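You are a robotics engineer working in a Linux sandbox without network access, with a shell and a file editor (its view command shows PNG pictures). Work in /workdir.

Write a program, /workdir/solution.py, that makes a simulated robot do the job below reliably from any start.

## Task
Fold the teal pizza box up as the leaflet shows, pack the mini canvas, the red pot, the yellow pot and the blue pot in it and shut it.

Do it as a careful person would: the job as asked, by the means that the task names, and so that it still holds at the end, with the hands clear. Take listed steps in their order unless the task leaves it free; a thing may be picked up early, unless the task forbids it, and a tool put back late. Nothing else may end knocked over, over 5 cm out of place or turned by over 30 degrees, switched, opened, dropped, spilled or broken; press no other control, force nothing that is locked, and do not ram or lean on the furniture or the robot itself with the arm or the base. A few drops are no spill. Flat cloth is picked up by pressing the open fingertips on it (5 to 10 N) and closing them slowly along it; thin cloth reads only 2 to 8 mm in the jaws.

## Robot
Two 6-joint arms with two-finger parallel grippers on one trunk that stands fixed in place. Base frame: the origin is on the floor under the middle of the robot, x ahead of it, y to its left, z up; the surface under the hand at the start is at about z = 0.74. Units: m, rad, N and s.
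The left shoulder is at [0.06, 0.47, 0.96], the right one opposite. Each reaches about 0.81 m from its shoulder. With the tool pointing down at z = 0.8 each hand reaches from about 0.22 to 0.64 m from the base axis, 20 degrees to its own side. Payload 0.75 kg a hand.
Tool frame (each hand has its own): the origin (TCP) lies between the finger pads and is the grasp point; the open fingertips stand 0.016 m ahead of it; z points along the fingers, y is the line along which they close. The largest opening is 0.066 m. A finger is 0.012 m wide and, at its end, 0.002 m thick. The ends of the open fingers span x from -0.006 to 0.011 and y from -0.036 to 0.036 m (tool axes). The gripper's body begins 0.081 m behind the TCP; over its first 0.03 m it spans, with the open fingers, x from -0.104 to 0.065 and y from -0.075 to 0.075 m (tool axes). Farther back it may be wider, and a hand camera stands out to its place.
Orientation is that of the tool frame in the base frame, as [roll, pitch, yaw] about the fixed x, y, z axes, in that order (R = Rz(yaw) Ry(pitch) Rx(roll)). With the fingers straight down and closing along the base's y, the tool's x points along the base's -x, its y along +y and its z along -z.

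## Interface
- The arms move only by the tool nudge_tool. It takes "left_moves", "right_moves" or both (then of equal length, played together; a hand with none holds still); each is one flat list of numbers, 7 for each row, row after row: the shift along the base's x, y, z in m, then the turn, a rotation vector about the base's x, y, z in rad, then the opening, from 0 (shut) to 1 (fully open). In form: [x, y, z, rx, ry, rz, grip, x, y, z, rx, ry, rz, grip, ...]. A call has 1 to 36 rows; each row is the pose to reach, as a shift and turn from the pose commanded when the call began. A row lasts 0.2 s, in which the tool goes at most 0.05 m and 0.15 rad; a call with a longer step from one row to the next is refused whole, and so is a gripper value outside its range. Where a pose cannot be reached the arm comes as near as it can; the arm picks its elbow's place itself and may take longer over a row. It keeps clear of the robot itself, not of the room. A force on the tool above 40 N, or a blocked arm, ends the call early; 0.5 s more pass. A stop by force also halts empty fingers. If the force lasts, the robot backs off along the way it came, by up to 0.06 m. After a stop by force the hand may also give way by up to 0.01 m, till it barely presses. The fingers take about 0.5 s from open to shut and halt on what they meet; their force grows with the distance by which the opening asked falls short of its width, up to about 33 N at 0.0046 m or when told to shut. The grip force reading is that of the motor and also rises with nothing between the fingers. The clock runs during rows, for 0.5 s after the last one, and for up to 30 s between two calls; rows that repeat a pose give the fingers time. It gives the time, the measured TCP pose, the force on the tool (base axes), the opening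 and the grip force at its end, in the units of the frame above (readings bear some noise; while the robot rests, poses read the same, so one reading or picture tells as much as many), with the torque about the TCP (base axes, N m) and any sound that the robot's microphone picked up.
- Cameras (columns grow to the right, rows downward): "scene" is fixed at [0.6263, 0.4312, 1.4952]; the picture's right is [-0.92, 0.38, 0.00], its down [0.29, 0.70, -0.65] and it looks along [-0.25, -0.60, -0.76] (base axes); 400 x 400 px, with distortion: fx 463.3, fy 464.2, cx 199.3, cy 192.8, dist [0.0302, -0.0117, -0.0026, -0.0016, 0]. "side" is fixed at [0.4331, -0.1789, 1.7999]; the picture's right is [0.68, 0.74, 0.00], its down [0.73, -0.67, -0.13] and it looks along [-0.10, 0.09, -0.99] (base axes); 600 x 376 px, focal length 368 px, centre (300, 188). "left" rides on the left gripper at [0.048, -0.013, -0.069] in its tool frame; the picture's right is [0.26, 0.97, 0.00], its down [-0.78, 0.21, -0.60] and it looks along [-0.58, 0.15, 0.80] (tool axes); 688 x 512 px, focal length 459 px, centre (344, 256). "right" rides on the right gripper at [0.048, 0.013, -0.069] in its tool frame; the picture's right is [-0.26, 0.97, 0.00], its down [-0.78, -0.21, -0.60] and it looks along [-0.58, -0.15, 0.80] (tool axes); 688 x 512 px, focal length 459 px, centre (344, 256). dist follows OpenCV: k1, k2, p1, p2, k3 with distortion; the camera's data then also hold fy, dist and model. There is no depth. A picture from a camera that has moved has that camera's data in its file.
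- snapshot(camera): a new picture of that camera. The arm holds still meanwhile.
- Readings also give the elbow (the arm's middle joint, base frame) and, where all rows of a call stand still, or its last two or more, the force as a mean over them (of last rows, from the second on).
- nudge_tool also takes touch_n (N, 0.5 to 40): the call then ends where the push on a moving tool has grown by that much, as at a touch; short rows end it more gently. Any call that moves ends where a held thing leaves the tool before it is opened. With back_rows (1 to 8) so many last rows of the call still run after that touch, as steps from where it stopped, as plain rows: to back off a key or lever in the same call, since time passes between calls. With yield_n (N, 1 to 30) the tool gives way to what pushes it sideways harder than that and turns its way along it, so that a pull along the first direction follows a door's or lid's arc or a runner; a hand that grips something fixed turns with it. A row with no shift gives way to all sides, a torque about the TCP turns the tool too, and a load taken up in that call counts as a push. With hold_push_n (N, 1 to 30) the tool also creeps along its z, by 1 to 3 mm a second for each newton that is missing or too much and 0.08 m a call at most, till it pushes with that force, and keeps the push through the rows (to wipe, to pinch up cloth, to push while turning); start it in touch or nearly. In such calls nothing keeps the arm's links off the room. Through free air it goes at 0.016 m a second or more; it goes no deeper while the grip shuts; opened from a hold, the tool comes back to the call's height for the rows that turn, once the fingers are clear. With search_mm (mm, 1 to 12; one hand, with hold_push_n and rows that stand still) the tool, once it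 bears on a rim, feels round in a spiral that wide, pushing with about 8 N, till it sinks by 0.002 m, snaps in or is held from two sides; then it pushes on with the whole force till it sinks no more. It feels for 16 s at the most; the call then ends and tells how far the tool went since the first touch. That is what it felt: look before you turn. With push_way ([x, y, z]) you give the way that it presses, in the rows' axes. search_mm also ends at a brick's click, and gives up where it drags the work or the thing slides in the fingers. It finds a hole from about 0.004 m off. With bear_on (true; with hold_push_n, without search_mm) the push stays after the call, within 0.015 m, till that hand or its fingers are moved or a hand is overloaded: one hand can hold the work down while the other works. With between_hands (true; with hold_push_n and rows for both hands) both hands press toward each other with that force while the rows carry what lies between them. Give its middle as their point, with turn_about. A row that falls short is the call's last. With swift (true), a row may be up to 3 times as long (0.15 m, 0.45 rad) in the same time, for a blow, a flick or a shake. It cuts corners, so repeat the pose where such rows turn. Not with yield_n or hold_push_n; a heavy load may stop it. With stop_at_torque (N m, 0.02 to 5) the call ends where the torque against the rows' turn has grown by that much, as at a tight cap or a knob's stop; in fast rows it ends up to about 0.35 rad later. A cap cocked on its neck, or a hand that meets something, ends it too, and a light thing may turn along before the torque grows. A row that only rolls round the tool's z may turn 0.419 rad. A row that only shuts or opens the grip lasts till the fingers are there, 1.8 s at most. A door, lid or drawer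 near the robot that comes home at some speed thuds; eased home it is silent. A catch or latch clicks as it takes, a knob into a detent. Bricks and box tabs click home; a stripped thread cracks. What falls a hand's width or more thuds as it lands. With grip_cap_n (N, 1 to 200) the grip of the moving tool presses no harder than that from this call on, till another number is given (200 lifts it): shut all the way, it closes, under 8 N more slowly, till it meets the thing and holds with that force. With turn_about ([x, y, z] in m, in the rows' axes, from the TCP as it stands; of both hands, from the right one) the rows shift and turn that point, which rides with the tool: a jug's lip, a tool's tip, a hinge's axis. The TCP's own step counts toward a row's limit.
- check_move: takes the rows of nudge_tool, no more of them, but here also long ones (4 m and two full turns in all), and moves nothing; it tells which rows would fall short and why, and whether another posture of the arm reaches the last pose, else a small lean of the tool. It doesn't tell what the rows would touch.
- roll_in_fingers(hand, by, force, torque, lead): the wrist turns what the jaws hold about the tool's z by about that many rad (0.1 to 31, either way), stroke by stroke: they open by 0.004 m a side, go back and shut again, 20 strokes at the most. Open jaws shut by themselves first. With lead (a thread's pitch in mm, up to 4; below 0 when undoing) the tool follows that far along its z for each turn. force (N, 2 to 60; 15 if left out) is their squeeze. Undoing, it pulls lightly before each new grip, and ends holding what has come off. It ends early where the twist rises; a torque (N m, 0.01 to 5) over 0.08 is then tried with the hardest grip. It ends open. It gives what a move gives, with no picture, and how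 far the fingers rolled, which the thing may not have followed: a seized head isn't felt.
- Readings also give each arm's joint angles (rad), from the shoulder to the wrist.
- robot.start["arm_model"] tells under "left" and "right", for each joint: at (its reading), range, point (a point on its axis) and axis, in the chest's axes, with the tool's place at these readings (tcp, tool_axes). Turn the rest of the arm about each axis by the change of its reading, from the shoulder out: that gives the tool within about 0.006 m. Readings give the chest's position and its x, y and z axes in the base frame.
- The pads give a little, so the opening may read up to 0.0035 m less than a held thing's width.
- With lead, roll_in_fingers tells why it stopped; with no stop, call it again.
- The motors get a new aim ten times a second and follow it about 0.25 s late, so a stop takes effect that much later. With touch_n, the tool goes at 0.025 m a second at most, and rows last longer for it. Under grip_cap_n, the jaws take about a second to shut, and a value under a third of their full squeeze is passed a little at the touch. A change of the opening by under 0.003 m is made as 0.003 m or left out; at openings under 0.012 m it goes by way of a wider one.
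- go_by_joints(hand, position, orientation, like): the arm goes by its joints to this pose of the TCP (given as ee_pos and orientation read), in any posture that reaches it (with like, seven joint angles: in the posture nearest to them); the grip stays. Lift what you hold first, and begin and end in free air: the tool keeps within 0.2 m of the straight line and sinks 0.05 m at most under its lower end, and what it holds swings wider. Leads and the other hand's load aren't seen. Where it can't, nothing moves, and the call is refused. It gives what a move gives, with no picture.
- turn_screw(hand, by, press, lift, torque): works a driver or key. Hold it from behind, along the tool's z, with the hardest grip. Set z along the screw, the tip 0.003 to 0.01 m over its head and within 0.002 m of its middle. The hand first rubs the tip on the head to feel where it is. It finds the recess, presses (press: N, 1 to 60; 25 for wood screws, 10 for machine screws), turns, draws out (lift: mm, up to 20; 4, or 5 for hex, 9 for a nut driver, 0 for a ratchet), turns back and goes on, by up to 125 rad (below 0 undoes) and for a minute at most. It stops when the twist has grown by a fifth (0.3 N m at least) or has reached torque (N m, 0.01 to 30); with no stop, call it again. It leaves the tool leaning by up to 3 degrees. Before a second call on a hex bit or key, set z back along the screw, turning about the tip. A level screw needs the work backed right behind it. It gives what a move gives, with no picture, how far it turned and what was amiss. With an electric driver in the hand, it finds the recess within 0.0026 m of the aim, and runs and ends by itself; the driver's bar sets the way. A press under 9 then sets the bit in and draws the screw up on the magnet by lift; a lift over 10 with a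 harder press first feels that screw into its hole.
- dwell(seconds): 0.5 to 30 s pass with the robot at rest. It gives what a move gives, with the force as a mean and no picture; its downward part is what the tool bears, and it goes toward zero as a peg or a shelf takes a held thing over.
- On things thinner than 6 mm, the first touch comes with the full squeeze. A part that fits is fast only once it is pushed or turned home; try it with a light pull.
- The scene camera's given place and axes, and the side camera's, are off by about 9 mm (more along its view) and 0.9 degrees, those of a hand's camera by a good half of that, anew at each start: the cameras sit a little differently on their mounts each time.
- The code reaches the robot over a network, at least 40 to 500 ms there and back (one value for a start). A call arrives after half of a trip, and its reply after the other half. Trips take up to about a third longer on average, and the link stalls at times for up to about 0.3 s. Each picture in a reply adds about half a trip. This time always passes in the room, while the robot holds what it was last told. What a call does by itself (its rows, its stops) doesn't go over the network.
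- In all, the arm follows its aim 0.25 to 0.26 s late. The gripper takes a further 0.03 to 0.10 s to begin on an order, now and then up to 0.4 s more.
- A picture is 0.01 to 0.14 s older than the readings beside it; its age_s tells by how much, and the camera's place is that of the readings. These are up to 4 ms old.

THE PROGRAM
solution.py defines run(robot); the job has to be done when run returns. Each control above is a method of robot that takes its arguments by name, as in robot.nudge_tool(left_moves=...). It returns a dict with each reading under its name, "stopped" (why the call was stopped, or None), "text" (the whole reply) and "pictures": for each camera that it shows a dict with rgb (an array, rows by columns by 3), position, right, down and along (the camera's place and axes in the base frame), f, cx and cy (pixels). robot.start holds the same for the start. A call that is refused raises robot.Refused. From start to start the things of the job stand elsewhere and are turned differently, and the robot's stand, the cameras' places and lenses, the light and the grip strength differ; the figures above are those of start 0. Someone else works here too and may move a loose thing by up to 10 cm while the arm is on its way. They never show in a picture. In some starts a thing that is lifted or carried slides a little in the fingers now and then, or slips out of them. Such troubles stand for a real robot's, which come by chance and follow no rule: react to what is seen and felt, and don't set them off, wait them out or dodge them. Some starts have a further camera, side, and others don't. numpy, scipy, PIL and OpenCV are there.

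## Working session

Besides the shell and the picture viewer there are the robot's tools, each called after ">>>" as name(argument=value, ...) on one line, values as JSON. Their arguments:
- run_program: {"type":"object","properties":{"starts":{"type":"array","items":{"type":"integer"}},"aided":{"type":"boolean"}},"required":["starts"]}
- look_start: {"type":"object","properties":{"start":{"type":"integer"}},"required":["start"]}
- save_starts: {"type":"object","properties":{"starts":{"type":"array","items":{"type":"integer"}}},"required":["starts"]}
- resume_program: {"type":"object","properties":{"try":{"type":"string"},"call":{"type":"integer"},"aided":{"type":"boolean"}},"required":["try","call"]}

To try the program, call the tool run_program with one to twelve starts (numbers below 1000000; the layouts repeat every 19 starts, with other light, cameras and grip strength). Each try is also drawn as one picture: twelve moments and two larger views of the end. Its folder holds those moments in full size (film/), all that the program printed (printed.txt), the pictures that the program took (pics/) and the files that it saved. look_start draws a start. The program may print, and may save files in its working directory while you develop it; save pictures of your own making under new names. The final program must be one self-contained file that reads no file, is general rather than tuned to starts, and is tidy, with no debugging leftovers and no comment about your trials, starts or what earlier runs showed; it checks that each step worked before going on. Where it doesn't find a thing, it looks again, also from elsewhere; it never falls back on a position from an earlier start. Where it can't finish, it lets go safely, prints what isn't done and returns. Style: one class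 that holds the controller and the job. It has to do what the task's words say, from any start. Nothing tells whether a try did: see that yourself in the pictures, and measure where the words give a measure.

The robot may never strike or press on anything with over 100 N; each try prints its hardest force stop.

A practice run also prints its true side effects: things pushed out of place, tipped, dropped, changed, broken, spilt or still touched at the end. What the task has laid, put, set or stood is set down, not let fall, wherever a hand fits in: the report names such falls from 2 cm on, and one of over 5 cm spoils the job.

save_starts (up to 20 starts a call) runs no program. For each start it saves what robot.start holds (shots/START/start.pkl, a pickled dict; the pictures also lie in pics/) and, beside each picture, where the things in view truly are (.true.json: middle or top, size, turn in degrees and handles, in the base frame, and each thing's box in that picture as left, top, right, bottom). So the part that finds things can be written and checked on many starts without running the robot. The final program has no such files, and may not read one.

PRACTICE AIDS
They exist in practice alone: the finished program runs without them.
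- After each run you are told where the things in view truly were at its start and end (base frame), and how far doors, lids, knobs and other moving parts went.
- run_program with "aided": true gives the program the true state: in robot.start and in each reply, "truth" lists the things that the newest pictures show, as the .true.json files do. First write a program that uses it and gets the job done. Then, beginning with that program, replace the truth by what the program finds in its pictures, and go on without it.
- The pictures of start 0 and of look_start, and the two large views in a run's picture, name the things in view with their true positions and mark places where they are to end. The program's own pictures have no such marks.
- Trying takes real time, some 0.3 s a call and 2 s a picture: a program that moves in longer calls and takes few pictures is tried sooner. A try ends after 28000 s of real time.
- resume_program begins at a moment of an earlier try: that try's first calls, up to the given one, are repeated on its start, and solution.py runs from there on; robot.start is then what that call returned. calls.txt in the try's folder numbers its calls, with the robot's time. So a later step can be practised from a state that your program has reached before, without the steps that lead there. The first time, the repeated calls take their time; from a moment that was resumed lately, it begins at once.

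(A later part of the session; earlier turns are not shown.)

>>> run_program(starts=[1000,1001,1002,1003,1004,1005,1006,1007,1008,1009,1010,1011])

```text
start 1000: the program ran to its end; ended at 541 s after 357 calls; force stops 0; side effects: none; picture: runs/088_start1000/film.png
truly, at the start (base frame, m): teal pizza box middle [0.329, -0.249, 0.741], turned 99.0 degrees; mini canvas middle [0.581, 0.079, 0.749], turned -49.0 degrees; teal pizza box inside top [0.327, -0.25, 0.743], turned 99.0 degrees; red pot middle [0.379, -0.024, 0.75], turned -110.0 degrees; yellow pot middle [0.585, -0.019, 0.75], turned 31.0 degrees; blue pot middle [0.485, -0.026, 0.75], turned 149.0 degrees; teal pizza box front wall middle [0.444, -0.231, 0.741], turned to -0.0 degrees (shut 90.0, open 0.0); teal pizza box wall top middle [0.473, -0.226, 0.741], turned to -0.0 degrees (shut 90.0, open 0.0); teal pizza box inner wall middle [0.501, -0.221, 0.741], turned to 0.0 degrees (shut 90.0, open 0.0); teal pizza box right front ear middle [0.427, -0.12, 0.741], turned to -0.0 degrees (shut 90.0, open 0.0); teal pizza box left front ear middle [0.463, -0.341, 0.741], turned to -0.0 degrees (shut 90.0, open 0.0); teal pizza box right side middle [0.311, -0.139, 0.741], turned to 0.0 degrees (shut 90.0, open 0.0); teal pizza box left side middle [0.347, -0.36, 0.741], turned to 0.0 degrees (shut 90.0, open 0.0); teal pizza box back wall middle [0.213, -0.268, 0.741], turned to -0.0 degrees (shut 90.0, open 0.0); teal pizza box right back ear middle [0.195, -0.158, 0.741], turned to 0.0 degrees (shut 90.0, open 0.0); teal pizza box left back ear middle [0.231, -0.379, 0.741], turned to 0.0 degrees (shut 90.0, open 0.0)
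truly, at the end (base frame, m): teal pizza box middle [0.329, -0.249, 0.741], turned 99.0 degrees; mini canvas middle [0.559, 0.168, 0.749], turned -120.0 degrees; teal pizza box inside top [0.327, -0.25, 0.743], turned 99.0 degrees; red pot middle [0.575, 0.088, 0.75], turned -90.0 degrees; yellow pot middle [0.628, 0.206, 0.75], turned 50.0 degrees; blue pot middle [0.485, -0.026, 0.75], turned 149.0 degrees; teal pizza box left side middle [0.347, -0.36, 0.741], turned to 0.0 degrees (shut 90.0, open 0.0); teal pizza box back wall middle [0.213, -0.268, 0.741], turned to -0.0 degrees (shut 90.0, open 0.0); teal pizza box left back ear middle [0.231, -0.379, 0.741], turned to 0.0 degrees (shut 90.0, open 0.0); teal pizza box right side middle [0.311, -0.139, 0.741], turned to 0.0 degrees (shut 90.0, open 0.0); teal pizza box front wall middle [0.444, -0.231, 0.741], turned to -0.0 degrees (shut 90.0, open 0.0); teal pizza box right back ear middle [0.195, -0.158, 0.741], turned to 0.0 degrees (shut 90.0, open 0.0); teal pizza box left front ear middle [0.463, -0.341, 0.741], turned to -0.0 degrees (shut 90.0, open 0.0); teal pizza box wall top middle [0.473, -0.226, 0.741], turned to -0.0 degrees (shut 90.0, open 0.0); teal pizza box right front ear middle [0.427, -0.12, 0.741], turned to -0.0 degrees (shut 90.0, open 0.0); teal pizza box inner wall middle [0.501, -0.221, 0.741], turned to 0.0 degrees (shut 90.0, open 0.0)
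truly, parts that move: teal pizza box front wall turns from 90 (shut) to 0 (open) degrees: -0 at the start, -0 to -0 on the way, -0 at the end; teal pizza box wall top turns from 90 (shut) to 0 (open) degrees: -0 at the start, -0 to -0 on the way, -0 at the end; teal pizza box inner wall turns from 90 (shut) to 0 (open) degrees: 0 at the start, 0 to 0 on the way, 0 at the end; teal pizza box right front ear turns from 90 (shut) to 0 (open) degrees: -0 at the start, -0 to -0 on the way, -0 at the end; teal pizza box left front ear turns from 90 (shut) to 0 (open) degrees: -0 at the start, -0 to -0 on the way, -0 at the end; teal pizza box right side turns from 90 (shut) to 0 (open) degrees: 0 at the start, 0 to 0 on the way, 0 at the end; teal pizza box left side turns from 90 (shut) to 0 (open) degrees: 0 at the start, 0 to 0 on the way, 0 at the end; teal pizza box back wall turns from 90 (shut) to 0 (open) degrees: -0 at the start, -0 to -0 on the way, -0 at the end
Stopped at making room: the yellow pot is not to be seen. Not done: making room, raising the sides, turning the front ears in, locking the front wall, turning the back ears in, raising the lid, folding the wings, folding the flap, packing the mini canvas, packing the red pot, packing the yellow pot, packing the blue pot, shutting the box.

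start 1001: the program ran to its end; ended at 1548 s after 727 calls; force stops 0; side effects: none; picture: runs/088_start1001/film.png
truly, at the start (base frame, m): teal pizza box middle [0.341, -0.256, 0.741], turned 145.0 degrees; mini canvas middle [0.643, 0.084, 0.749], turned 134.0 degrees; teal pizza box inside top [0.34, -0.257, 0.743], turned 145.0 degrees; red pot middle [0.5, 0.175, 0.75], turned -83.0 degrees; yellow pot middle [0.508, -0.071, 0.75], turned 121.0 degrees; blue pot middle [0.55, 0.0, 0.75], turned 14.0 degrees; teal pizza box front wall middle [0.408, -0.159, 0.741], turned to -0.0 degrees (shut 90.0, open 0.0); teal pizza box right side middle [0.249, -0.192, 0.741], turned to 0.0 degrees (shut 90.0, open 0.0); teal pizza box left side middle [0.433, -0.32, 0.741], turned to 0.0 degrees (shut 90.0, open 0.0); teal pizza box wall top middle [0.424, -0.136, 0.741], turned to -0.0 degrees (shut 90.0, open 0.0); teal pizza box back wall middle [0.274, -0.352, 0.741], turned to -0.0 degrees (shut 90.0, open 0.0); teal pizza box right front ear middle [0.316, -0.095, 0.741], turned to -0.0 degrees (shut 90.0, open 0.0); teal pizza box left front ear middle [0.5, -0.223, 0.741], turned to -0.0 degrees (shut 90.0, open 0.0); teal pizza box inner wall middle [0.44, -0.112, 0.741], turned to 0.0 degrees (shut 90.0, open 0.0); teal pizza box right back ear middle [0.182, -0.288, 0.741], turned to 0.0 degrees (shut 90.0, open 0.0); teal pizza box left back ear middle [0.366, -0.415, 0.741], turned to 0.0 degrees (shut 90.0, open 0.0)
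truly, at the end (base frame, m): teal pizza box middle [0.396, -0.01, 0.741], turned 165.0 degrees; mini canvas middle [0.362, -0.031, 0.752], turned -15.0 degrees; teal pizza box inside top [0.396, -0.012, 0.743], turned 165.0 degrees; red pot middle [0.421, -0.055, 0.753], turned -152.0 degrees; yellow pot middle [0.438, 0.016, 0.753], turned 153.0 degrees; blue pot middle [0.378, 0.029, 0.753], turned -47.0 degrees; teal pizza box back wall middle [0.372, -0.099, 0.767], turned to 88.5 degrees (shut 90.0, open 0.0); teal pizza box right front ear middle [0.365, 0.09, 0.767], turned to 89.6 degrees (shut 90.0, open 0.0); teal pizza box wall top middle [0.42, 0.075, 0.793], turned to 85.2 degrees (shut 90.0, open 0.0); teal pizza box left back ear middle [0.429, -0.111, 0.767], turned to 89.5 degrees (shut 90.0, open 0.0); teal pizza box front wall middle [0.421, 0.078, 0.767], turned to 89.5 degrees (shut 90.0, open 0.0); teal pizza box inner wall middle [0.419, 0.071, 0.768], turned to 93.9 degrees (shut 90.0, open 0.0); teal pizza box lid flap middle [0.418, 0.067, 0.765], turned to 86.3 degrees (shut 90.0, open 0.0); teal pizza box lid middle [0.395, -0.016, 0.789], turned to 93.6 degrees (shut 90.0, open 0.0); teal pizza box right side middle [0.313, 0.013, 0.767], turned to 89.6 degrees (shut 90.0, open 0.0); teal pizza box right lid wing middle [0.316, 0.008, 0.769], turned to 88.0 degrees (shut 90.0, open 0.0)
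truly, parts that move: teal pizza box front wall turns from 90 (shut) to 0 (open) degrees: -0 at the start, -0.1 to 90.6 on the way, 89.5 at the end; teal pizza box right side turns from 90 (shut) to 0 (open) degrees: 0 at the start, 0 to 152 on the way, 89.6 at the end; teal pizza box left side turns from 90 (shut) to 0 (open) degrees: 0 at the start, 0 to 149.4 on the way, 89.6 at the end; teal pizza box wall top turns from 90 (shut) to 0 (open) degrees: -0 at the start, -0.5 to 98.3 on the way, 85.2 at the end; teal pizza box back wall turns from 90 (shut) to 0 (open) degrees: -0 at the start, -1.3 to 90.5 on the way, 88.5 at the end; teal pizza box right front ear turns from 90 (shut) to 0 (open) degrees: -0 at the start, -42.5 to 149.2 on the way, 89.6 at the end; teal pizza box left front ear turns from 90 (shut) to 0 (open) degrees: -0 at the start, -31.8 to 146.7 on the way, 89.6 at the end; teal pizza box inner wall turns from 90 (shut) to 0 (open) degrees: 0 at the start, 0 to 110.1 on the way, 93.9 at the end
The box is folded, packed and shut.

start 1002: the program ran to its end; ended at 1296 s after 722 calls; force stops 0; side effects: none; picture: runs/088_start1002/film.png
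truly, at the start (base frame, m): teal pizza box middle [0.379, -0.131, 0.741], turned 19.0 degrees; mini canvas middle [0.456, 0.225, 0.749], turned -20.0 degrees; teal pizza box inside top [0.378, -0.129, 0.743], turned 19.0 degrees; red pot middle [0.549, 0.23, 0.75], turned 43.0 degrees; yellow pot middle [0.248, 0.323, 0.75], turned 73.0 degrees; blue pot middle [0.368, 0.413, 0.75], turned -41.0 degrees; teal pizza box lid flap middle [0.27, 0.188, 0.741], turned to 0.0 degrees (shut 90.0, open 0.0); teal pizza box left back ear middle [0.235, -0.057, 0.741], turned to 0.0 degrees (shut 90.0, open 0.0); teal pizza box back wall middle [0.341, -0.02, 0.741], turned to -0.0 degrees (shut 90.0, open 0.0); teal pizza box right lid wing middle [0.4, 0.122, 0.741], turned to 0.0 degrees (shut 90.0, open 0.0); teal pizza box left side middle [0.273, -0.167, 0.741], turned to 0.0 degrees (shut 90.0, open 0.0); teal pizza box left lid wing middle [0.207, 0.056, 0.741], turned to 0.0 degrees (shut 90.0, open 0.0); teal pizza box lid middle [0.305, 0.086, 0.741], turned to 0.0 degrees (shut 90.0, open 0.0); teal pizza box right back ear middle [0.447, 0.016, 0.741], turned to 0.0 degrees (shut 90.0, open 0.0); teal pizza box right side middle [0.485, -0.095, 0.741], turned to 0.0 degrees (shut 90.0, open 0.0); teal pizza box left front ear middle [0.311, -0.278, 0.741], turned to -0.0 degrees (shut 90.0, open 0.0)
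truly, at the end (base frame, m): teal pizza box middle [0.392, -0.007, 0.741], turned 165.0 degrees; mini canvas middle [0.358, -0.029, 0.752], turned -14.0 degrees; teal pizza box inside top [0.391, -0.009, 0.743], turned 165.0 degrees; red pot middle [0.418, -0.05, 0.753], turned -21.0 degrees; yellow pot middle [0.434, 0.022, 0.753], turned 7.0 degrees; blue pot middle [0.369, 0.039, 0.753], turned -135.0 degrees; teal pizza box back wall middle [0.368, -0.097, 0.767], turned to 87.6 degrees (shut 90.0, open 0.0); teal pizza box right front ear middle [0.358, 0.093, 0.767], turned to 89.6 degrees (shut 90.0, open 0.0); teal pizza box wall top middle [0.414, 0.079, 0.792], turned to 90.6 degrees (shut 90.0, open 0.0); teal pizza box right back ear middle [0.313, -0.078, 0.767], turned to 89.5 degrees (shut 90.0, open 0.0); teal pizza box left back ear middle [0.425, -0.107, 0.767], turned to 89.5 degrees (shut 90.0, open 0.0); teal pizza box front wall middle [0.415, 0.082, 0.767], turned to 89.4 degrees (shut 90.0, open 0.0); teal pizza box inner wall middle [0.413, 0.075, 0.767], turned to 88.6 degrees (shut 90.0, open 0.0); teal pizza box lid flap middle [0.412, 0.07, 0.765], turned to 85.2 degrees (shut 90.0, open 0.0); teal pizza box lid middle [0.39, -0.014, 0.789], turned to 94.5 degrees (shut 90.0, open 0.0); teal pizza box right side middle [0.308, 0.015, 0.767], turned to 89.6 degrees (shut 90.0, open 0.0)
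truly, parts that move: teal pizza box lid flap turns from 90 (shut) to 0 (open) degrees: 0 at the start, -36 to 121.1 on the way, 85.2 at the end; teal pizza box left back ear turns from 90 (shut) to 0 (open) degrees: 0 at the start, -30.5 to 149.5 on the way, 89.5 at the end; teal pizza box back wall turns from 90 (shut) to 0 (open) degrees: -0 at the start, -3.5 to 90.5 on the way, 87.6 at the end; teal pizza box right lid wing turns from 90 (shut) to 0 (open) degrees: 0 at the start, 0 to 146.6 on the way, 88 at the end; teal pizza box left side turns from 90 (shut) to 0 (open) degrees: 0 at the start, -0.1 to 148.9 on the way, 89.7 at the end; teal pizza box left lid wing turns from 90 (shut) to 0 (open) degrees: 0 at the start, 0 to 146.7 on the way, 88 at the end; teal pizza box lid turns from 90 (shut) to 0 (open) degrees: 0 at the start, -3.5 to 94.5 on the way, 94.5 at the end; teal pizza box right back ear turns from 90 (shut) to 0 (open) degrees: 0 at the start, -42.5 to 150.2 on the way, 89.5 at the end
The box is folded, packed and shut.

start 1003: the program ran to its end; ended at 1294 s after 661 calls; force stops 0; side effects: none; picture: runs/088_start1003/film.png
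truly, at the start (base frame, m): teal pizza box middle [0.418, -0.084, 0.741], turned -149.0 degrees; mini canvas middle [0.358, 0.278, 0.749], turned 108.0 degrees; teal pizza box inside top [0.418, -0.086, 0.743], turned -149.0 degrees; red pot middle [0.536, 0.221, 0.75], turned 100.0 degrees; yellow pot middle [0.606, 0.325, 0.75], turned 141.0 degrees; blue pot middle [0.448, 0.252, 0.75], turned 18.0 degrees; teal pizza box right front ear middle [0.261, -0.041, 0.741], turned to -0.0 degrees (shut 90.0, open 0.0); teal pizza box inner wall middle [0.328, 0.065, 0.741], turned to 0.0 degrees (shut 90.0, open 0.0); teal pizza box front wall middle [0.357, 0.016, 0.741], turned to -0.0 degrees (shut 90.0, open 0.0); teal pizza box wall top middle [0.342, 0.041, 0.741], turned to -0.0 degrees (shut 90.0, open 0.0); teal pizza box left front ear middle [0.453, 0.074, 0.741], turned to -0.0 degrees (shut 90.0, open 0.0); teal pizza box right side middle [0.321, -0.142, 0.741], turned to 0.0 degrees (shut 90.0, open 0.0); teal pizza box left side middle [0.514, -0.027, 0.741], turned to 0.0 degrees (shut 90.0, open 0.0); teal pizza box right back ear middle [0.382, -0.242, 0.741], turned to 0.0 degrees (shut 90.0, open 0.0); teal pizza box back wall middle [0.478, -0.185, 0.741], turned to -0.0 degrees (shut 90.0, open 0.0); teal pizza box left back ear middle [0.574, -0.127, 0.741], turned to 0.0 degrees (shut 90.0, open 0.0)
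truly, at the end (base frame, m): teal pizza box middle [0.392, -0.006, 0.741], turned 165.0 degrees; mini canvas middle [0.357, -0.026, 0.752], turned -15.0 degrees; teal pizza box inside top [0.392, -0.007, 0.743], turned 165.0 degrees; red pot middle [0.42, -0.047, 0.753], turned 37.0 degrees; yellow pot middle [0.432, 0.022, 0.753], turned 51.0 degrees; blue pot middle [0.367, 0.047, 0.753], turned -58.0 degrees; teal pizza box back wall middle [0.369, -0.095, 0.767], turned to 87.6 degrees (shut 90.0, open 0.0); teal pizza box right front ear middle [0.359, 0.094, 0.767], turned to 89.6 degrees (shut 90.0, open 0.0); teal pizza box right back ear middle [0.313, -0.077, 0.767], turned to 89.5 degrees (shut 90.0, open 0.0); teal pizza box wall top middle [0.414, 0.08, 0.793], turned to 84.3 degrees (shut 90.0, open 0.0); teal pizza box left back ear middle [0.426, -0.106, 0.767], turned to 89.5 degrees (shut 90.0, open 0.0); teal pizza box front wall middle [0.415, 0.083, 0.767], turned to 89.5 degrees (shut 90.0, open 0.0); teal pizza box inner wall middle [0.413, 0.076, 0.768], turned to 94.9 degrees (shut 90.0, open 0.0); teal pizza box lid flap middle [0.412, 0.072, 0.765], turned to 85.2 degrees (shut 90.0, open 0.0); teal pizza box lid middle [0.39, -0.013, 0.789], turned to 94.5 degrees (shut 90.0, open 0.0); teal pizza box right side middle [0.308, 0.016, 0.767], turned to 89.7 degrees (shut 90.0, open 0.0)
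truly, parts that move: teal pizza box right front ear turns from 90 (shut) to 0 (open) degrees: -0 at the start, -49.8 to 149.2 on the way, 89.6 at the end; teal pizza box inner wall turns from 90 (shut) to 0 (open) degrees: 0 at the start, 0 to 109.8 on the way, 94.9 at the end; teal pizza box front wall turns from 90 (shut) to 0 (open) degrees: -0 at the start, -0 to 90.6 on the way, 89.5 at the end; teal pizza box wall top turns from 90 (shut) to 0 (open) degrees: -0 at the start, -0.4 to 98.3 on the way, 84.3 at the end; teal pizza box left front ear turns from 90 (shut) to 0 (open) degrees: -0 at the start, -27.7 to 146.6 on the way, 89.6 at the end; teal pizza box right side turns from 90 (shut) to 0 (open) degrees: 0 at the start, 0 to 154.2 on the way, 89.7 at the end; teal pizza box left side turns from 90 (shut) to 0 (open) degrees: 0 at the start, 0 to 148.1 on the way, 89.6 at the end; teal pizza box right back ear turns from 90 (shut) to 0 (open) degrees: 0 at the start, -50.2 to 149.3 on the way, 89.5 at the end
The box is folded, packed and shut.

start 1004: the program ran to its end; ended at 1313 s after 680 calls; force stops 0; side effects: none; picture: runs/088_start1004/film.png
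truly, at the start (base frame, m): teal pizza box middle [0.351, -0.183, 0.741], turned 171.0 degrees; mini canvas middle [0.61, 0.157, 0.749], turned -81.0 degrees; teal pizza box inside top [0.351, -0.185, 0.743], turned 171.0 degrees; red pot middle [0.446, 0.144, 0.75], turned -176.0 degrees; yellow pot middle [0.581, 0.01, 0.75], turned -164.0 degrees; blue pot middle [0.569, -0.136, 0.75], turned 5.0 degrees; teal pizza box inner wall middle [0.377, -0.01, 0.741], turned to 0.0 degrees (shut 90.0, open 0.0); teal pizza box wall top middle [0.373, -0.039, 0.741], turned to -0.0 degrees (shut 90.0, open 0.0); teal pizza box front wall middle [0.369, -0.067, 0.741], turned to -0.0 degrees (shut 90.0, open 0.0); teal pizza box right front ear middle [0.258, -0.05, 0.741], turned to -0.0 degrees (shut 90.0, open 0.0); teal pizza box back wall middle [0.334, -0.299, 0.741], turned to -0.0 degrees (shut 90.0, open 0.0); teal pizza box left front ear middle [0.48, -0.084, 0.741], turned to -0.0 degrees (shut 90.0, open 0.0); teal pizza box right back ear middle [0.223, -0.282, 0.741], turned to 0.0 degrees (shut 90.0, open 0.0); teal pizza box right side middle [0.24, -0.166, 0.741], turned to 0.0 degrees (shut 90.0, open 0.0); teal pizza box left back ear middle [0.445, -0.315, 0.741], turned to 0.0 degrees (shut 90.0, open 0.0); teal pizza box left side middle [0.462, -0.2, 0.741], turned to 0.0 degrees (shut 90.0, open 0.0)
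truly, at the end (base frame, m): teal pizza box middle [0.392, -0.007, 0.741], turned 166.0 degrees; mini canvas middle [0.359, -0.03, 0.752], turned 165.0 degrees; teal pizza box inside top [0.391, -0.009, 0.743], turned 166.0 degrees; red pot middle [0.419, -0.05, 0.753], turned 135.0 degrees; yellow pot middle [0.433, 0.019, 0.753], turned 133.0 degrees; blue pot middle [0.368, 0.042, 0.753], turned 47.0 degrees; teal pizza box right front ear middle [0.358, 0.092, 0.767], turned to 89.6 degrees (shut 90.0, open 0.0); teal pizza box back wall middle [0.369, -0.097, 0.767], turned to 87.6 degrees (shut 90.0, open 0.0); teal pizza box wall top middle [0.414, 0.078, 0.793], turned to 88.6 degrees (shut 90.0, open 0.0); teal pizza box right back ear middle [0.313, -0.079, 0.767], turned to 89.5 degrees (shut 90.0, open 0.0); teal pizza box left back ear middle [0.426, -0.108, 0.767], turned to 89.5 degrees (shut 90.0, open 0.0); teal pizza box front wall middle [0.414, 0.082, 0.767], turned to 89.4 degrees (shut 90.0, open 0.0); teal pizza box inner wall middle [0.413, 0.075, 0.768], turned to 90.6 degrees (shut 90.0, open 0.0); teal pizza box lid flap middle [0.412, 0.07, 0.765], turned to 85.2 degrees (shut 90.0, open 0.0); teal pizza box lid middle [0.39, -0.014, 0.789], turned to 94.5 degrees (shut 90.0, open 0.0); teal pizza box right side middle [0.308, 0.014, 0.767], turned to 89.6 degrees (shut 90.0, open 0.0)
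truly, parts that move: teal pizza box inner wall turns from 90 (shut) to 0 (open) degrees: 0 at the start, -0.1 to 109 on the way, 90.6 at the end; teal pizza box wall top turns from 90 (shut) to 0 (open) degrees: -0 at the start, -0.4 to 98.3 on the way, 88.6 at the end; teal pizza box front wall turns from 90 (shut) to 0 (open) degrees: -0 at the start, -0.1 to 90.6 on the way, 89.4 at the end; teal pizza box right front ear turns from 90 (shut) to 0 (open) degrees: -0 at the start, -41.5 to 149.5 on the way, 89.6 at the end; teal pizza box back wall turns from 90 (shut) to 0 (open) degrees: -0 at the start, -0.9 to 90.5 on the way, 87.6 at the end; teal pizza box left front ear turns from 90 (shut) to 0 (open) degrees: -0 at the start, -27.8 to 148.6 on the way, 89.6 at the end; teal pizza box right back ear turns from 90 (shut) to 0 (open) degrees: 0 at the start, -41.9 to 149.6 on the way, 89.5 at the end; teal pizza box right side turns from 90 (shut) to 0 (open) degrees: 0 at the start, 0 to 151.8 on the way, 89.6 at the end
The box is folded, packed and shut.

start 1005: the program ran to its end; ended at 1128 s after 643 calls; force stops 0; side effects: none; picture: runs/088_start1005/film.png
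truly, at the start (base frame, m): teal pizza box middle [0.408, -0.032, 0.741], turned 177.0 degrees; mini canvas middle [0.551, 0.341, 0.749], turned -136.0 degrees; teal pizza box inside top [0.408, -0.034, 0.743], turned 177.0 degrees; red pot middle [0.433, 0.311, 0.75], turned -96.0 degrees; yellow pot middle [0.379, 0.222, 0.75], turned -60.0 degrees; blue pot middle [0.285, 0.218, 0.75], turned -122.0 degrees; teal pizza box inner wall middle [0.418, 0.142, 0.741], turned to 0.0 degrees (shut 90.0, open 0.0); teal pizza box right side middle [0.296, -0.026, 0.741], turned to 0.0 degrees (shut 90.0, open 0.0); teal pizza box wall top middle [0.416, 0.113, 0.741], turned to -0.0 degrees (shut 90.0, open 0.0); teal pizza box right front ear middle [0.303, 0.091, 0.741], turned to -0.0 degrees (shut 90.0, open 0.0); teal pizza box right back ear middle [0.289, -0.142, 0.741], turned to 0.0 degrees (shut 90.0, open 0.0); teal pizza box front wall middle [0.415, 0.085, 0.741], turned to -0.0 degrees (shut 90.0, open 0.0); teal pizza box back wall middle [0.401, -0.15, 0.741], turned to -0.0 degrees (shut 90.0, open 0.0); teal pizza box left front ear middle [0.527, 0.078, 0.741], turned to -0.0 degrees (shut 90.0, open 0.0); teal pizza box left side middle [0.52, -0.039, 0.741], turned to 0.0 degrees (shut 90.0, open 0.0); teal pizza box right lid wing middle [0.292, -0.259, 0.741], turned to 0.0 degrees (shut 90.0, open 0.0)
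truly, at the end (base frame, m): teal pizza box middle [0.396, -0.011, 0.741], turned 165.0 degrees; mini canvas middle [0.362, -0.032, 0.752], turned 166.0 degrees; teal pizza box inside top [0.395, -0.013, 0.743], turned 165.0 degrees; red pot middle [0.422, -0.052, 0.753], turned -164.0 degrees; yellow pot middle [0.438, 0.018, 0.753], turned -127.0 degrees; teal pizza box back wall middle [0.372, -0.101, 0.767], turned to 87.7 degrees (shut 90.0, open 0.0); teal pizza box right front ear middle [0.362, 0.089, 0.767], turned to 89.6 degrees (shut 90.0, open 0.0); teal pizza box right back ear middle [0.317, -0.082, 0.767], turned to 89.6 degrees (shut 90.0, open 0.0); teal pizza box wall top middle [0.418, 0.074, 0.793], turned to 86.9 degrees (shut 90.0, open 0.0); teal pizza box left back ear middle [0.43, -0.111, 0.767], turned to 89.6 degrees (shut 90.0, open 0.0); teal pizza box front wall middle [0.419, 0.078, 0.767], turned to 89.4 degrees (shut 90.0, open 0.0); teal pizza box inner wall middle [0.417, 0.071, 0.768], turned to 92.3 degrees (shut 90.0, open 0.0); teal pizza box lid flap middle [0.416, 0.066, 0.765], turned to 85.3 degrees (shut 90.0, open 0.0); teal pizza box lid middle [0.394, -0.018, 0.789], turned to 94.5 degrees (shut 90.0, open 0.0); teal pizza box right side middle [0.312, 0.01, 0.767], turned to 89.6 degrees (shut 90.0, open 0.0); teal pizza box left front ear middle [0.473, 0.06, 0.767], turned to 89.6 degrees (shut 90.0, open 0.0)
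truly, parts that move: teal pizza box inner wall turns from 90 (shut) to 0 (open) degrees: 0 at the start, 0 to 109.9 on the way, 92.3 at the end; teal pizza box right side turns from 90 (shut) to 0 (open) degrees: 0 at the start, 0 to 152.9 on the way, 89.6 at the end; teal pizza box wall top turns from 90 (shut) to 0 (open) degrees: -0 at the start, -0.5 to 98.2 on the way, 86.9 at the end; teal pizza box right front ear turns from 90 (shut) to 0 (open) degrees: -0 at the start, -45.4 to 149.4 on the way, 89.6 at the end; teal pizza box right back ear turns from 90 (shut) to 0 (open) degrees: 0 at the start, -45.8 to 148.7 on the way, 89.6 at the end; teal pizza box front wall turns from 90 (shut) to 0 (open) degrees: -0 at the start, -0.1 to 90.6 on the way, 89.4 at the end; teal pizza box back wall turns from 90 (shut) to 0 (open) degrees: -0 at the start, -1.6 to 90.5 on the way, 87.7 at the end; teal pizza box left front ear turns from 90 (shut) to 0 (open) degrees: -0 at the start, -27.8 to 148 on the way, 89.6 at the end
The box is folded, packed and shut.

start 1006: the program ran to its end; ended at 1204 s after 654 calls; force stops 0; side effects: none; picture: runs/088_start1006/film.png
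truly, at the start (base frame, m): teal pizza box middle [0.505, -0.002, 0.741], turned -173.0 degrees; mini canvas middle [0.342, 0.317, 0.749], turned -88.0 degrees; teal pizza box inside top [0.505, -0.004, 0.743], turned -173.0 degrees; red pot middle [0.538, 0.286, 0.75], turned -21.0 degrees; yellow pot middle [0.465, 0.304, 0.75], turned 8.0 degrees; blue pot middle [0.352, 0.211, 0.75], turned 123.0 degrees; teal pizza box right side middle [0.394, -0.015, 0.741], turned to 0.0 degrees (shut 90.0, open 0.0); teal pizza box right back ear middle [0.408, -0.131, 0.741], turned to 0.0 degrees (shut 90.0, open 0.0); teal pizza box right front ear middle [0.38, 0.101, 0.741], turned to -0.0 degrees (shut 90.0, open 0.0); teal pizza box inner wall middle [0.484, 0.171, 0.741], turned to 0.0 degrees (shut 90.0, open 0.0); teal pizza box back wall middle [0.519, -0.118, 0.741], turned to -0.0 degrees (shut 90.0, open 0.0); teal pizza box wall top middle [0.488, 0.143, 0.741], turned to -0.0 degrees (shut 90.0, open 0.0); teal pizza box right lid wing middle [0.432, -0.245, 0.741], turned to 0.0 degrees (shut 90.0, open 0.0); teal pizza box front wall middle [0.491, 0.114, 0.741], turned to -0.0 degrees (shut 90.0, open 0.0); teal pizza box lid middle [0.533, -0.23, 0.741], turned to 0.0 degrees (shut 90.0, open 0.0); teal pizza box left front ear middle [0.602, 0.128, 0.741], turned to -0.0 degrees (shut 90.0, open 0.0)
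truly, at the end (base frame, m): teal pizza box middle [0.393, -0.01, 0.741], turned 165.0 degrees; mini canvas middle [0.357, -0.031, 0.752], turned 166.0 degrees; teal pizza box inside top [0.392, -0.011, 0.743], turned 165.0 degrees; red pot middle [0.419, -0.05, 0.753], turned -90.0 degrees; yellow pot middle [0.435, 0.019, 0.753], turned -75.0 degrees; blue pot middle [0.369, 0.044, 0.753], turned 59.0 degrees; teal pizza box back wall middle [0.369, -0.099, 0.767], turned to 87.7 degrees (shut 90.0, open 0.0); teal pizza box right front ear middle [0.359, 0.091, 0.767], turned to 89.6 degrees (shut 90.0, open 0.0); teal pizza box right back ear middle [0.314, -0.08, 0.767], turned to 89.5 degrees (shut 90.0, open 0.0); teal pizza box wall top middle [0.415, 0.076, 0.792], turned to 92.1 degrees (shut 90.0, open 0.0); teal pizza box left back ear middle [0.426, -0.11, 0.767], turned to 89.5 degrees (shut 90.0, open 0.0); teal pizza box front wall middle [0.416, 0.079, 0.767], turned to 89.5 degrees (shut 90.0, open 0.0); teal pizza box inner wall middle [0.414, 0.072, 0.767], turned to 87.1 degrees (shut 90.0, open 0.0); teal pizza box lid flap middle [0.413, 0.068, 0.765], turned to 85.2 degrees (shut 90.0, open 0.0); teal pizza box lid middle [0.391, -0.016, 0.789], turned to 94.5 degrees (shut 90.0, open 0.0); teal pizza box right side middle [0.309, 0.012, 0.767], turned to 89.6 degrees (shut 90.0, open 0.0)
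truly, parts that move: teal pizza box right side turns from 90 (shut) to 0 (open) degrees: 0 at the start, 0 to 151.8 on the way, 89.6 at the end; teal pizza box right back ear turns from 90 (shut) to 0 (open) degrees: 0 at the start, -41.6 to 150 on the way, 89.5 at the end; teal pizza box right front ear turns from 90 (shut) to 0 (open) degrees: -0 at the start, -41.2 to 149.7 on the way, 89.6 at the end; teal pizza box inner wall turns from 90 (shut) to 0 (open) degrees: 0 at the start, 0 to 109.7 on the way, 87.1 at the end; teal pizza box back wall turns from 90 (shut) to 0 (open) degrees: -0 at the start, -0.9 to 90.5 on the way, 87.7 at the end; teal pizza box wall top turns from 90 (shut) to 0 (open) degrees: -0 at the start, -0.5 to 98.3 on the way, 92.1 at the end; teal pizza box right lid wing turns from 90 (shut) to 0 (open) degrees: 0 at the start, 0 to 145.5 on the way, 88 at the end; teal pizza box front wall turns from 90 (shut) to 0 (open) degrees: -0 at the start, -0.1 to 90.6 on the way, 89.5 at the end
The box is folded, packed and shut.

start 1007: the program ran to its end; ended at 1589 s after 806 calls; force stops 0; side effects: none; picture: runs/088_start1007/film.png
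truly, at the start (base frame, m): teal pizza box middle [0.285, -0.173, 0.741], turned 147.0 degrees; mini canvas middle [0.594, -0.101, 0.749], turned 26.0 degrees; teal pizza box inside top [0.284, -0.175, 0.743], turned 147.0 degrees; red pot middle [0.593, 0.11, 0.75], turned -42.0 degrees; yellow pot middle [0.407, 0.128, 0.75], turned 27.0 degrees; blue pot middle [0.509, 0.05, 0.75], turned -168.0 degrees; teal pizza box left side middle [0.378, -0.235, 0.741], turned to 0.0 degrees (shut 90.0, open 0.0); teal pizza box left back ear middle [0.314, -0.332, 0.741], turned to 0.0 degrees (shut 90.0, open 0.0); leaflet middle [0.645, -0.4, 0.873], turned -126.0 degrees; teal pizza box left front ear middle [0.443, -0.137, 0.741], turned to -0.0 degrees (shut 90.0, open 0.0); teal pizza box inner wall middle [0.381, -0.027, 0.741], turned to 0.0 degrees (shut 90.0, open 0.0); teal pizza box right front ear middle [0.256, -0.013, 0.741], turned to -0.0 degrees (shut 90.0, open 0.0); teal pizza box wall top middle [0.365, -0.051, 0.741], turned to -0.0 degrees (shut 90.0, open 0.0); teal pizza box back wall middle [0.22, -0.271, 0.741], turned to -0.0 degrees (shut 90.0, open 0.0); teal pizza box front wall middle [0.349, -0.075, 0.741], turned to -0.0 degrees (shut 90.0, open 0.0); teal pizza box left lid wing middle [0.242, -0.424, 0.741], turned to 0.0 degrees (shut 90.0, open 0.0)
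truly, at the end (base frame, m): teal pizza box middle [0.394, -0.013, 0.741], turned 164.0 degrees; mini canvas middle [0.36, -0.034, 0.752], turned -16.0 degrees; teal pizza box inside top [0.394, -0.014, 0.743], turned 164.0 degrees; red pot middle [0.42, -0.053, 0.753], turned -115.0 degrees; yellow pot middle [0.435, 0.018, 0.753], turned -46.0 degrees; blue pot middle [0.371, 0.039, 0.753], turned 130.0 degrees; teal pizza box back wall middle [0.369, -0.101, 0.767], turned to 88.7 degrees (shut 90.0, open 0.0); teal pizza box right front ear middle [0.363, 0.088, 0.767], turned to 89.6 degrees (shut 90.0, open 0.0); teal pizza box wall top middle [0.419, 0.073, 0.793], turned to 87.6 degrees (shut 90.0, open 0.0); teal pizza box left back ear middle [0.426, -0.114, 0.767], turned to 89.5 degrees (shut 90.0, open 0.0); teal pizza box front wall middle [0.419, 0.076, 0.767], turned to 89.4 degrees (shut 90.0, open 0.0); teal pizza box inner wall middle [0.418, 0.069, 0.768], turned to 91.6 degrees (shut 90.0, open 0.0); teal pizza box lid flap middle [0.416, 0.065, 0.765], turned to 86.4 degrees (shut 90.0, open 0.0); teal pizza box lid middle [0.393, -0.019, 0.789], turned to 93.5 degrees (shut 90.0, open 0.0); teal pizza box right side middle [0.311, 0.011, 0.767], turned to 89.6 degrees (shut 90.0, open 0.0); teal pizza box right lid wing middle [0.314, 0.006, 0.769], turned to 88.0 degrees (shut 90.0, open 0.0)
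truly, parts that move: teal pizza box left side turns from 90 (shut) to 0 (open) degrees: 0 at the start, 0 to 148 on the way, 89.6 at the end; teal pizza box left back ear turns from 90 (shut) to 0 (open) degrees: 0 at the start, -27.8 to 149.4 on the way, 89.5 at the end; teal pizza box left front ear turns from 90 (shut) to 0 (open) degrees: -0 at the start, -27.8 to 149.4 on the way, 89.6 at the end; teal pizza box inner wall turns from 90 (shut) to 0 (open) degrees: 0 at the start, -0.3 to 108.7 on the way, 91.6 at the end; teal pizza box right front ear turns from 90 (shut) to 0 (open) degrees: -0 at the start, -38.2 to 150 on the way, 89.6 at the end; teal pizza box wall top turns from 90 (shut) to 0 (open) degrees: -0 at the start, -0.5 to 98.2 on the way, 87.6 at the end; teal pizza box back wall turns from 90 (shut) to 0 (open) degrees: -0 at the start, -0.9 to 90.5 on the way, 88.7 at the end; teal pizza box front wall turns from 90 (shut) to 0 (open) degrees: -0 at the start, -0.1 to 90.6 on the way, 89.4 at the end
The box is folded, packed and shut.

start 1008: the program ran to its end; ended at 1171 s after 643 calls; force stops 0; side effects: none; picture: runs/088_start1008/film.png
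truly, at the start (base frame, m): teal pizza box middle [0.4, -0.052, 0.741], turned -169.0 degrees; mini canvas middle [0.441, 0.362, 0.749], turned 84.0 degrees; teal pizza box inside top [0.4, -0.054, 0.743], turned -169.0 degrees; red pot middle [0.559, 0.237, 0.75], turned 165.0 degrees; yellow pot middle [0.314, 0.322, 0.75], turned -98.0 degrees; blue pot middle [0.449, 0.219, 0.75], turned -108.0 degrees; teal pizza box right front ear middle [0.267, 0.04, 0.741], turned to -0.0 degrees (shut 90.0, open 0.0); teal pizza box right side middle [0.29, -0.075, 0.741], turned to 0.0 degrees (shut 90.0, open 0.0); teal pizza box front wall middle [0.376, 0.062, 0.741], turned to -0.0 degrees (shut 90.0, open 0.0); teal pizza box wall top middle [0.371, 0.091, 0.741], turned to -0.0 degrees (shut 90.0, open 0.0); teal pizza box inner wall middle [0.365, 0.119, 0.741], turned to 0.0 degrees (shut 90.0, open 0.0); teal pizza box right back ear middle [0.313, -0.189, 0.741], turned to 0.0 degrees (shut 90.0, open 0.0); teal pizza box back wall middle [0.423, -0.167, 0.741], turned to -0.0 degrees (shut 90.0, open 0.0); teal pizza box left front ear middle [0.486, 0.085, 0.741], turned to -0.0 degrees (shut 90.0, open 0.0); teal pizza box left side middle [0.51, -0.03, 0.741], turned to 0.0 degrees (shut 90.0, open 0.0); teal pizza box left back ear middle [0.533, -0.145, 0.741], turned to 0.0 degrees (shut 90.0, open 0.0)
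truly, at the end (base frame, m): teal pizza box middle [0.396, -0.009, 0.741], turned 164.0 degrees; mini canvas middle [0.362, -0.027, 0.752], turned -16.0 degrees; teal pizza box inside top [0.396, -0.011, 0.743], turned 164.0 degrees; red pot middle [0.42, -0.047, 0.753], turned 100.0 degrees; yellow pot middle [0.439, 0.017, 0.753], turned -173.0 degrees; blue pot middle [0.374, 0.042, 0.753], turned 180.0 degrees; teal pizza box back wall middle [0.372, -0.097, 0.767], turned to 89.5 degrees (shut 90.0, open 0.0); teal pizza box right front ear middle [0.364, 0.092, 0.767], turned to 89.6 degrees (shut 90.0, open 0.0); teal pizza box wall top middle [0.42, 0.076, 0.793], turned to 87.6 degrees (shut 90.0, open 0.0); teal pizza box right back ear middle [0.316, -0.079, 0.767], turned to 89.6 degrees (shut 90.0, open 0.0); teal pizza box left back ear middle [0.428, -0.11, 0.767], turned to 89.6 degrees (shut 90.0, open 0.0); teal pizza box front wall middle [0.421, 0.079, 0.767], turned to 89.4 degrees (shut 90.0, open 0.0); teal pizza box inner wall middle [0.419, 0.073, 0.768], turned to 91.6 degrees (shut 90.0, open 0.0); teal pizza box lid flap middle [0.418, 0.069, 0.765], turned to 87.4 degrees (shut 90.0, open 0.0); teal pizza box lid middle [0.395, -0.014, 0.789], turned to 92.7 degrees (shut 90.0, open 0.0); teal pizza box right side middle [0.313, 0.014, 0.767], turned to 89.6 degrees (shut 90.0, open 0.0)
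truly, parts that move: teal pizza box right front ear turns from 90 (shut) to 0 (open) degrees: -0 at the start, -52.9 to 149.6 on the way, 89.6 at the end; teal pizza box right side turns from 90 (shut) to 0 (open) degrees: 0 at the start, 0 to 155 on the way, 89.6 at the end; teal pizza box front wall turns from 90 (shut) to 0 (open) degrees: -0 at the start, -0.1 to 90.6 on the way, 89.4 at the end; teal pizza box wall top turns from 90 (shut) to 0 (open) degrees: -0 at the start, -0.4 to 97.9 on the way, 87.6 at the end; teal pizza box inner wall turns from 90 (shut) to 0 (open) degrees: 0 at the start, 0 to 109.3 on the way, 91.6 at the end; teal pizza box right back ear turns from 90 (shut) to 0 (open) degrees: 0 at the start, -53.3 to 149.6 on the way, 89.6 at the end; teal pizza box back wall turns from 90 (shut) to 0 (open) degrees: -0 at the start, -1 to 90.5 on the way, 89.5 at the end; teal pizza box left front ear turns from 90 (shut) to 0 (open) degrees: -0 at the start, -27.8 to 149.5 on the way, 89.6 at the end
The box is folded, packed and shut.

start 1009: the program ran to its end; ended at 1282 s after 670 calls; force stops 0; side effects: none; picture: runs/088_start1009/film.png
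truly, at the start (base frame, m): teal pizza box middle [0.31, -0.181, 0.741], turned 157.0 degrees; mini canvas middle [0.603, 0.239, 0.749], turned -50.0 degrees; teal pizza box inside top [0.309, -0.182, 0.743], turned 157.0 degrees; red pot middle [0.365, 0.129, 0.75], turned 47.0 degrees; yellow pot middle [0.526, 0.153, 0.75], turned 160.0 degrees; blue pot middle [0.455, 0.03, 0.75], turned -26.0 degrees; teal pizza box front wall middle [0.357, -0.073, 0.741], turned to -0.0 degrees (shut 90.0, open 0.0); teal pizza box wall top middle [0.368, -0.047, 0.741], turned to -0.0 degrees (shut 90.0, open 0.0); teal pizza box inner wall middle [0.38, -0.021, 0.741], turned to 0.0 degrees (shut 90.0, open 0.0); teal pizza box right front ear middle [0.254, -0.028, 0.741], turned to -0.0 degrees (shut 90.0, open 0.0); teal pizza box left front ear middle [0.46, -0.118, 0.741], turned to -0.0 degrees (shut 90.0, open 0.0); teal pizza box right side middle [0.207, -0.136, 0.741], turned to 0.0 degrees (shut 90.0, open 0.0); teal pizza box left side middle [0.413, -0.226, 0.741], turned to 0.0 degrees (shut 90.0, open 0.0); teal pizza box back wall middle [0.263, -0.288, 0.741], turned to -0.0 degrees (shut 90.0, open 0.0); teal pizza box right back ear middle [0.161, -0.243, 0.741], turned to 0.0 degrees (shut 90.0, open 0.0); teal pizza box left back ear middle [0.366, -0.333, 0.741], turned to 0.0 degrees (shut 90.0, open 0.0)
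truly, at the end (base frame, m): teal pizza box middle [0.394, -0.011, 0.741], turned 165.0 degrees; mini canvas middle [0.361, -0.029, 0.752], turned 165.0 degrees; teal pizza box inside top [0.394, -0.012, 0.743], turned 165.0 degrees; red pot middle [0.42, -0.052, 0.753], turned 5.0 degrees; yellow pot middle [0.437, 0.02, 0.753], turned 87.0 degrees; blue pot middle [0.37, 0.043, 0.753], turned -83.0 degrees; teal pizza box back wall middle [0.371, -0.1, 0.767], turned to 88.6 degrees (shut 90.0, open 0.0); teal pizza box right front ear middle [0.361, 0.089, 0.767], turned to 89.6 degrees (shut 90.0, open 0.0); teal pizza box left back ear middle [0.428, -0.111, 0.767], turned to 89.5 degrees (shut 90.0, open 0.0); teal pizza box wall top middle [0.416, 0.075, 0.793], turned to 89.4 degrees (shut 90.0, open 0.0); teal pizza box front wall middle [0.417, 0.078, 0.767], turned to 89.4 degrees (shut 90.0, open 0.0); teal pizza box inner wall middle [0.415, 0.071, 0.767], turned to 89.8 degrees (shut 90.0, open 0.0); teal pizza box lid flap middle [0.414, 0.067, 0.765], turned to 86.3 degrees (shut 90.0, open 0.0); teal pizza box lid middle [0.393, -0.017, 0.789], turned to 93.6 degrees (shut 90.0, open 0.0); teal pizza box right side middle [0.31, 0.011, 0.767], turned to 89.6 degrees (shut 90.0, open 0.0); teal pizza box right lid wing middle [0.313, 0.007, 0.769], turned to 88.0 degrees (shut 90.0, open 0.0)
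truly, parts that move: teal pizza box front wall turns from 90 (shut) to 0 (open) degrees: -0 at the start, -0.1 to 90.6 on the way, 89.4 at the end; teal pizza box wall top turns from 90 (shut) to 0 (open) degrees: -0 at the start, -0.4 to 98.1 on the way, 89.4 at the end; teal pizza box inner wall turns from 90 (shut) to 0 (open) degrees: 0 at the start, -0.4 to 109.6 on the way, 89.8 at the end; teal pizza box right front ear turns from 90 (shut) to 0 (open) degrees: -0 at the start, -27.8 to 148.8 on the way, 89.6 at the end; teal pizza box left front ear turns from 90 (shut) to 0 (open) degrees: -0 at the start, -24.6 to 149.3 on the way, 89.6 at the end; teal pizza box right side turns from 90 (shut) to 0 (open) degrees: 0 at the start, 0 to 148.2 on the way, 89.6 at the end; teal pizza box left side turns from 90 (shut) to 0 (open) degrees: 0 at the start, 0 to 146.9 on the way, 89.6 at the end; teal pizza box back wall turns from 90 (shut) to 0 (open) degrees: -0 at the start, -1 to 90.5 on the way, 88.6 at the end
The box is folded, packed and shut.

start 1010: the program ran to its end; ended at 1340 s after 775 calls; force stops 1, the hardest at 40 N; side effects: none; picture: runs/088_start1010/film.png
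truly, at the start (base frame, m): teal pizza box middle [0.294, -0.192, 0.741], turned 119.0 degrees; mini canvas middle [0.527, 0.007, 0.749], turned -178.0 degrees; teal pizza box inside top [0.293, -0.192, 0.743], turned 119.0 degrees; red pot middle [0.323, 0.09, 0.75], turned -92.0 degrees; yellow pot middle [0.575, -0.098, 0.75], turned 10.0 degrees; blue pot middle [0.437, 0.189, 0.75], turned 14.0 degrees; teal pizza box front wall middle [0.397, -0.135, 0.741], turned to -0.0 degrees (shut 90.0, open 0.0); teal pizza box left front ear middle [0.451, -0.233, 0.741], turned to -0.0 degrees (shut 90.0, open 0.0); teal pizza box wall top middle [0.422, -0.121, 0.741], turned to -0.0 degrees (shut 90.0, open 0.0); teal pizza box left side middle [0.348, -0.29, 0.741], turned to 0.0 degrees (shut 90.0, open 0.0); teal pizza box inner wall middle [0.447, -0.107, 0.741], turned to 0.0 degrees (shut 90.0, open 0.0); teal pizza box right front ear middle [0.343, -0.037, 0.741], turned to -0.0 degrees (shut 90.0, open 0.0); teal pizza box right side middle [0.24, -0.093, 0.741], turned to 0.0 degrees (shut 90.0, open 0.0); teal pizza box back wall middle [0.192, -0.248, 0.741], turned to -0.0 degrees (shut 90.0, open 0.0); teal pizza box left back ear middle [0.246, -0.346, 0.741], turned to 0.0 degrees (shut 90.0, open 0.0); leaflet middle [0.557, -0.502, 0.873], turned -140.0 degrees
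truly, at the end (base frame, m): teal pizza box middle [0.396, -0.01, 0.741], turned 165.0 degrees; mini canvas middle [0.361, -0.027, 0.752], turned 164.0 degrees; teal pizza box inside top [0.396, -0.012, 0.743], turned 165.0 degrees; red pot middle [0.421, -0.052, 0.753], turned -126.0 degrees; yellow pot middle [0.441, 0.015, 0.753], turned 73.0 degrees; teal pizza box back wall middle [0.372, -0.1, 0.767], turned to 87.7 degrees (shut 90.0, open 0.0); teal pizza box right front ear middle [0.364, 0.09, 0.767], turned to 89.6 degrees (shut 90.0, open 0.0); teal pizza box wall top middle [0.42, 0.075, 0.793], turned to 88.3 degrees (shut 90.0, open 0.0); teal pizza box left back ear middle [0.429, -0.111, 0.767], turned to 89.5 degrees (shut 90.0, open 0.0); teal pizza box front wall middle [0.421, 0.078, 0.767], turned to 89.4 degrees (shut 90.0, open 0.0); teal pizza box inner wall middle [0.419, 0.071, 0.768], turned to 90.9 degrees (shut 90.0, open 0.0); teal pizza box lid flap middle [0.417, 0.067, 0.765], turned to 85.3 degrees (shut 90.0, open 0.0); teal pizza box lid middle [0.395, -0.017, 0.789], turned to 94.5 degrees (shut 90.0, open 0.0); teal pizza box right side middle [0.313, 0.012, 0.767], turned to 89.6 degrees (shut 90.0, open 0.0); teal pizza box right lid wing middle [0.316, 0.007, 0.769], turned to 88.0 degrees (shut 90.0, open 0.0); teal pizza box left front ear middle [0.475, 0.06, 0.767], turned to 89.6 degrees (shut 90.0, open 0.0)
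truly, parts that move: teal pizza box front wall turns from 90 (shut) to 0 (open) degrees: -0 at the start, -0.1 to 90.6 on the way, 89.4 at the end; teal pizza box left front ear turns from 90 (shut) to 0 (open) degrees: -0 at the start, -27.3 to 148.3 on the way, 89.6 at the end; teal pizza box wall top turns from 90 (shut) to 0 (open) degrees: -0 at the start, -0.5 to 98.3 on the way, 88.3 at the end; teal pizza box left side turns from 90 (shut) to 0 (open) degrees: 0 at the start, 0 to 147.8 on the way, 89.6 at the end; teal pizza box inner wall turns from 90 (shut) to 0 (open) degrees: 0 at the start, 0 to 109.8 on the way, 90.9 at the end; teal pizza box right front ear turns from 90 (shut) to 0 (open) degrees: -0 at the start, -48.3 to 149.7 on the way, 89.6 at the end; teal pizza box right side turns from 90 (shut) to 0 (open) degrees: 0 at the start, 0 to 153.7 on the way, 89.6 at the end; teal pizza box back wall turns from 90 (shut) to 0 (open) degrees: -0 at the start, -2.6 to 90.5 on the way, 87.7 at the end
The box is folded, packed and shut.

start 1011: the program ran to its end; ended at 1319 s after 673 calls; force stops 0; side effects: none; picture: runs/088_start1011/film.png
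truly, at the start (base frame, m): teal pizza box middle [0.495, -0.113, 0.741], turned 179.0 degrees; mini canvas middle [0.603, 0.3, 0.749], turned -88.0 degrees; teal pizza box inside top [0.495, -0.115, 0.743], turned 179.0 degrees; red pot middle [0.546, 0.208, 0.75], turned 152.0 degrees; yellow pot middle [0.446, 0.249, 0.75], turned 116.0 degrees; blue pot middle [0.395, 0.387, 0.75], turned 5.0 degrees; teal pizza box right front ear middle [0.386, 0.006, 0.741], turned to -0.0 degrees (shut 90.0, open 0.0); teal pizza box right side middle [0.383, -0.111, 0.741], turned to 0.0 degrees (shut 90.0, open 0.0); teal pizza box front wall middle [0.498, 0.004, 0.741], turned to -0.0 degrees (shut 90.0, open 0.0); teal pizza box wall top middle [0.498, 0.033, 0.741], turned to -0.0 degrees (shut 90.0, open 0.0); teal pizza box right back ear middle [0.381, -0.228, 0.741], turned to 0.0 degrees (shut 90.0, open 0.0); teal pizza box inner wall middle [0.499, 0.061, 0.741], turned to 0.0 degrees (shut 90.0, open 0.0); teal pizza box back wall middle [0.493, -0.231, 0.741], turned to -0.0 degrees (shut 90.0, open 0.0)
truly, at the end (base frame, m): teal pizza box middle [0.394, -0.008, 0.741], turned 166.0 degrees; mini canvas middle [0.359, -0.027, 0.752], turned 165.0 degrees; teal pizza box inside top [0.394, -0.01, 0.743], turned 166.0 degrees; red pot middle [0.42, -0.048, 0.753], turned 77.0 degrees; yellow pot middle [0.437, 0.02, 0.753], turned 42.0 degrees; blue pot middle [0.371, 0.04, 0.753], turned -86.0 degrees; teal pizza box back wall middle [0.371, -0.098, 0.767], turned to 87.7 degrees (shut 90.0, open 0.0); teal pizza box right front ear middle [0.361, 0.091, 0.767], turned to 89.6 degrees (shut 90.0, open 0.0); teal pizza box right back ear middle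 [0.316, -0.08, 0.767], turned to 89.5 degrees (shut 90.0, open 0.0); teal pizza box wall top middle [0.416, 0.077, 0.793], turned to 88.4 degrees (shut 90.0, open 0.0); teal pizza box left back ear middle [0.428, -0.109, 0.767], turned to 89.6 degrees (shut 90.0, open 0.0); teal pizza box front wall middle [0.417, 0.08, 0.767], turned to 89.4 degrees (shut 90.0, open 0.0); teal pizza box inner wall middle [0.415, 0.074, 0.768], turned to 90.8 degrees (shut 90.0, open 0.0); teal pizza box lid flap middle [0.414, 0.069, 0.765], turned to 85.2 degrees (shut 90.0, open 0.0); teal pizza box lid middle [0.392, -0.015, 0.789], turned to 94.5 degrees (shut 90.0, open 0.0); teal pizza box right side middle [0.31, 0.013, 0.767], turned to 89.6 degrees (shut 90.0, open 0.0)
truly, parts that move: teal pizza box right front ear turns from 90 (shut) to 0 (open) degrees: -0 at the start, -37.9 to 149.7 on the way, 89.6 at the end; teal pizza box right side turns from 90 (shut) to 0 (open) degrees: 0 at the start, 0 to 150.8 on the way, 89.6 at the end; teal pizza box front wall turns from 90 (shut) to 0 (open) degrees: -0 at the start, -0.1 to 90.6 on the way, 89.4 at the end; teal pizza box wall top turns from 90 (shut) to 0 (open) degrees: -0 at the start, -0.5 to 98.2 on the way, 88.4 at the end; teal pizza box right back ear turns from 90 (shut) to 0 (open) degrees: 0 at the start, -38.4 to 149.8 on the way, 89.5 at the end; teal pizza box inner wall turns from 90 (shut) to 0 (open) degrees: 0 at the start, 0 to 109.6 on the way, 90.8 at the end; teal pizza box back wall turns from 90 (shut) to 0 (open) degrees: -0 at the start, -0.8 to 90.5 on the way, 87.7 at the end; teal pizza box right lid wing turns from 90 (shut) to 0 (open) degrees: 0 at the start, 0 to 147.3 on the way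, 88 at the end
The box is folded, packed and shut.
```

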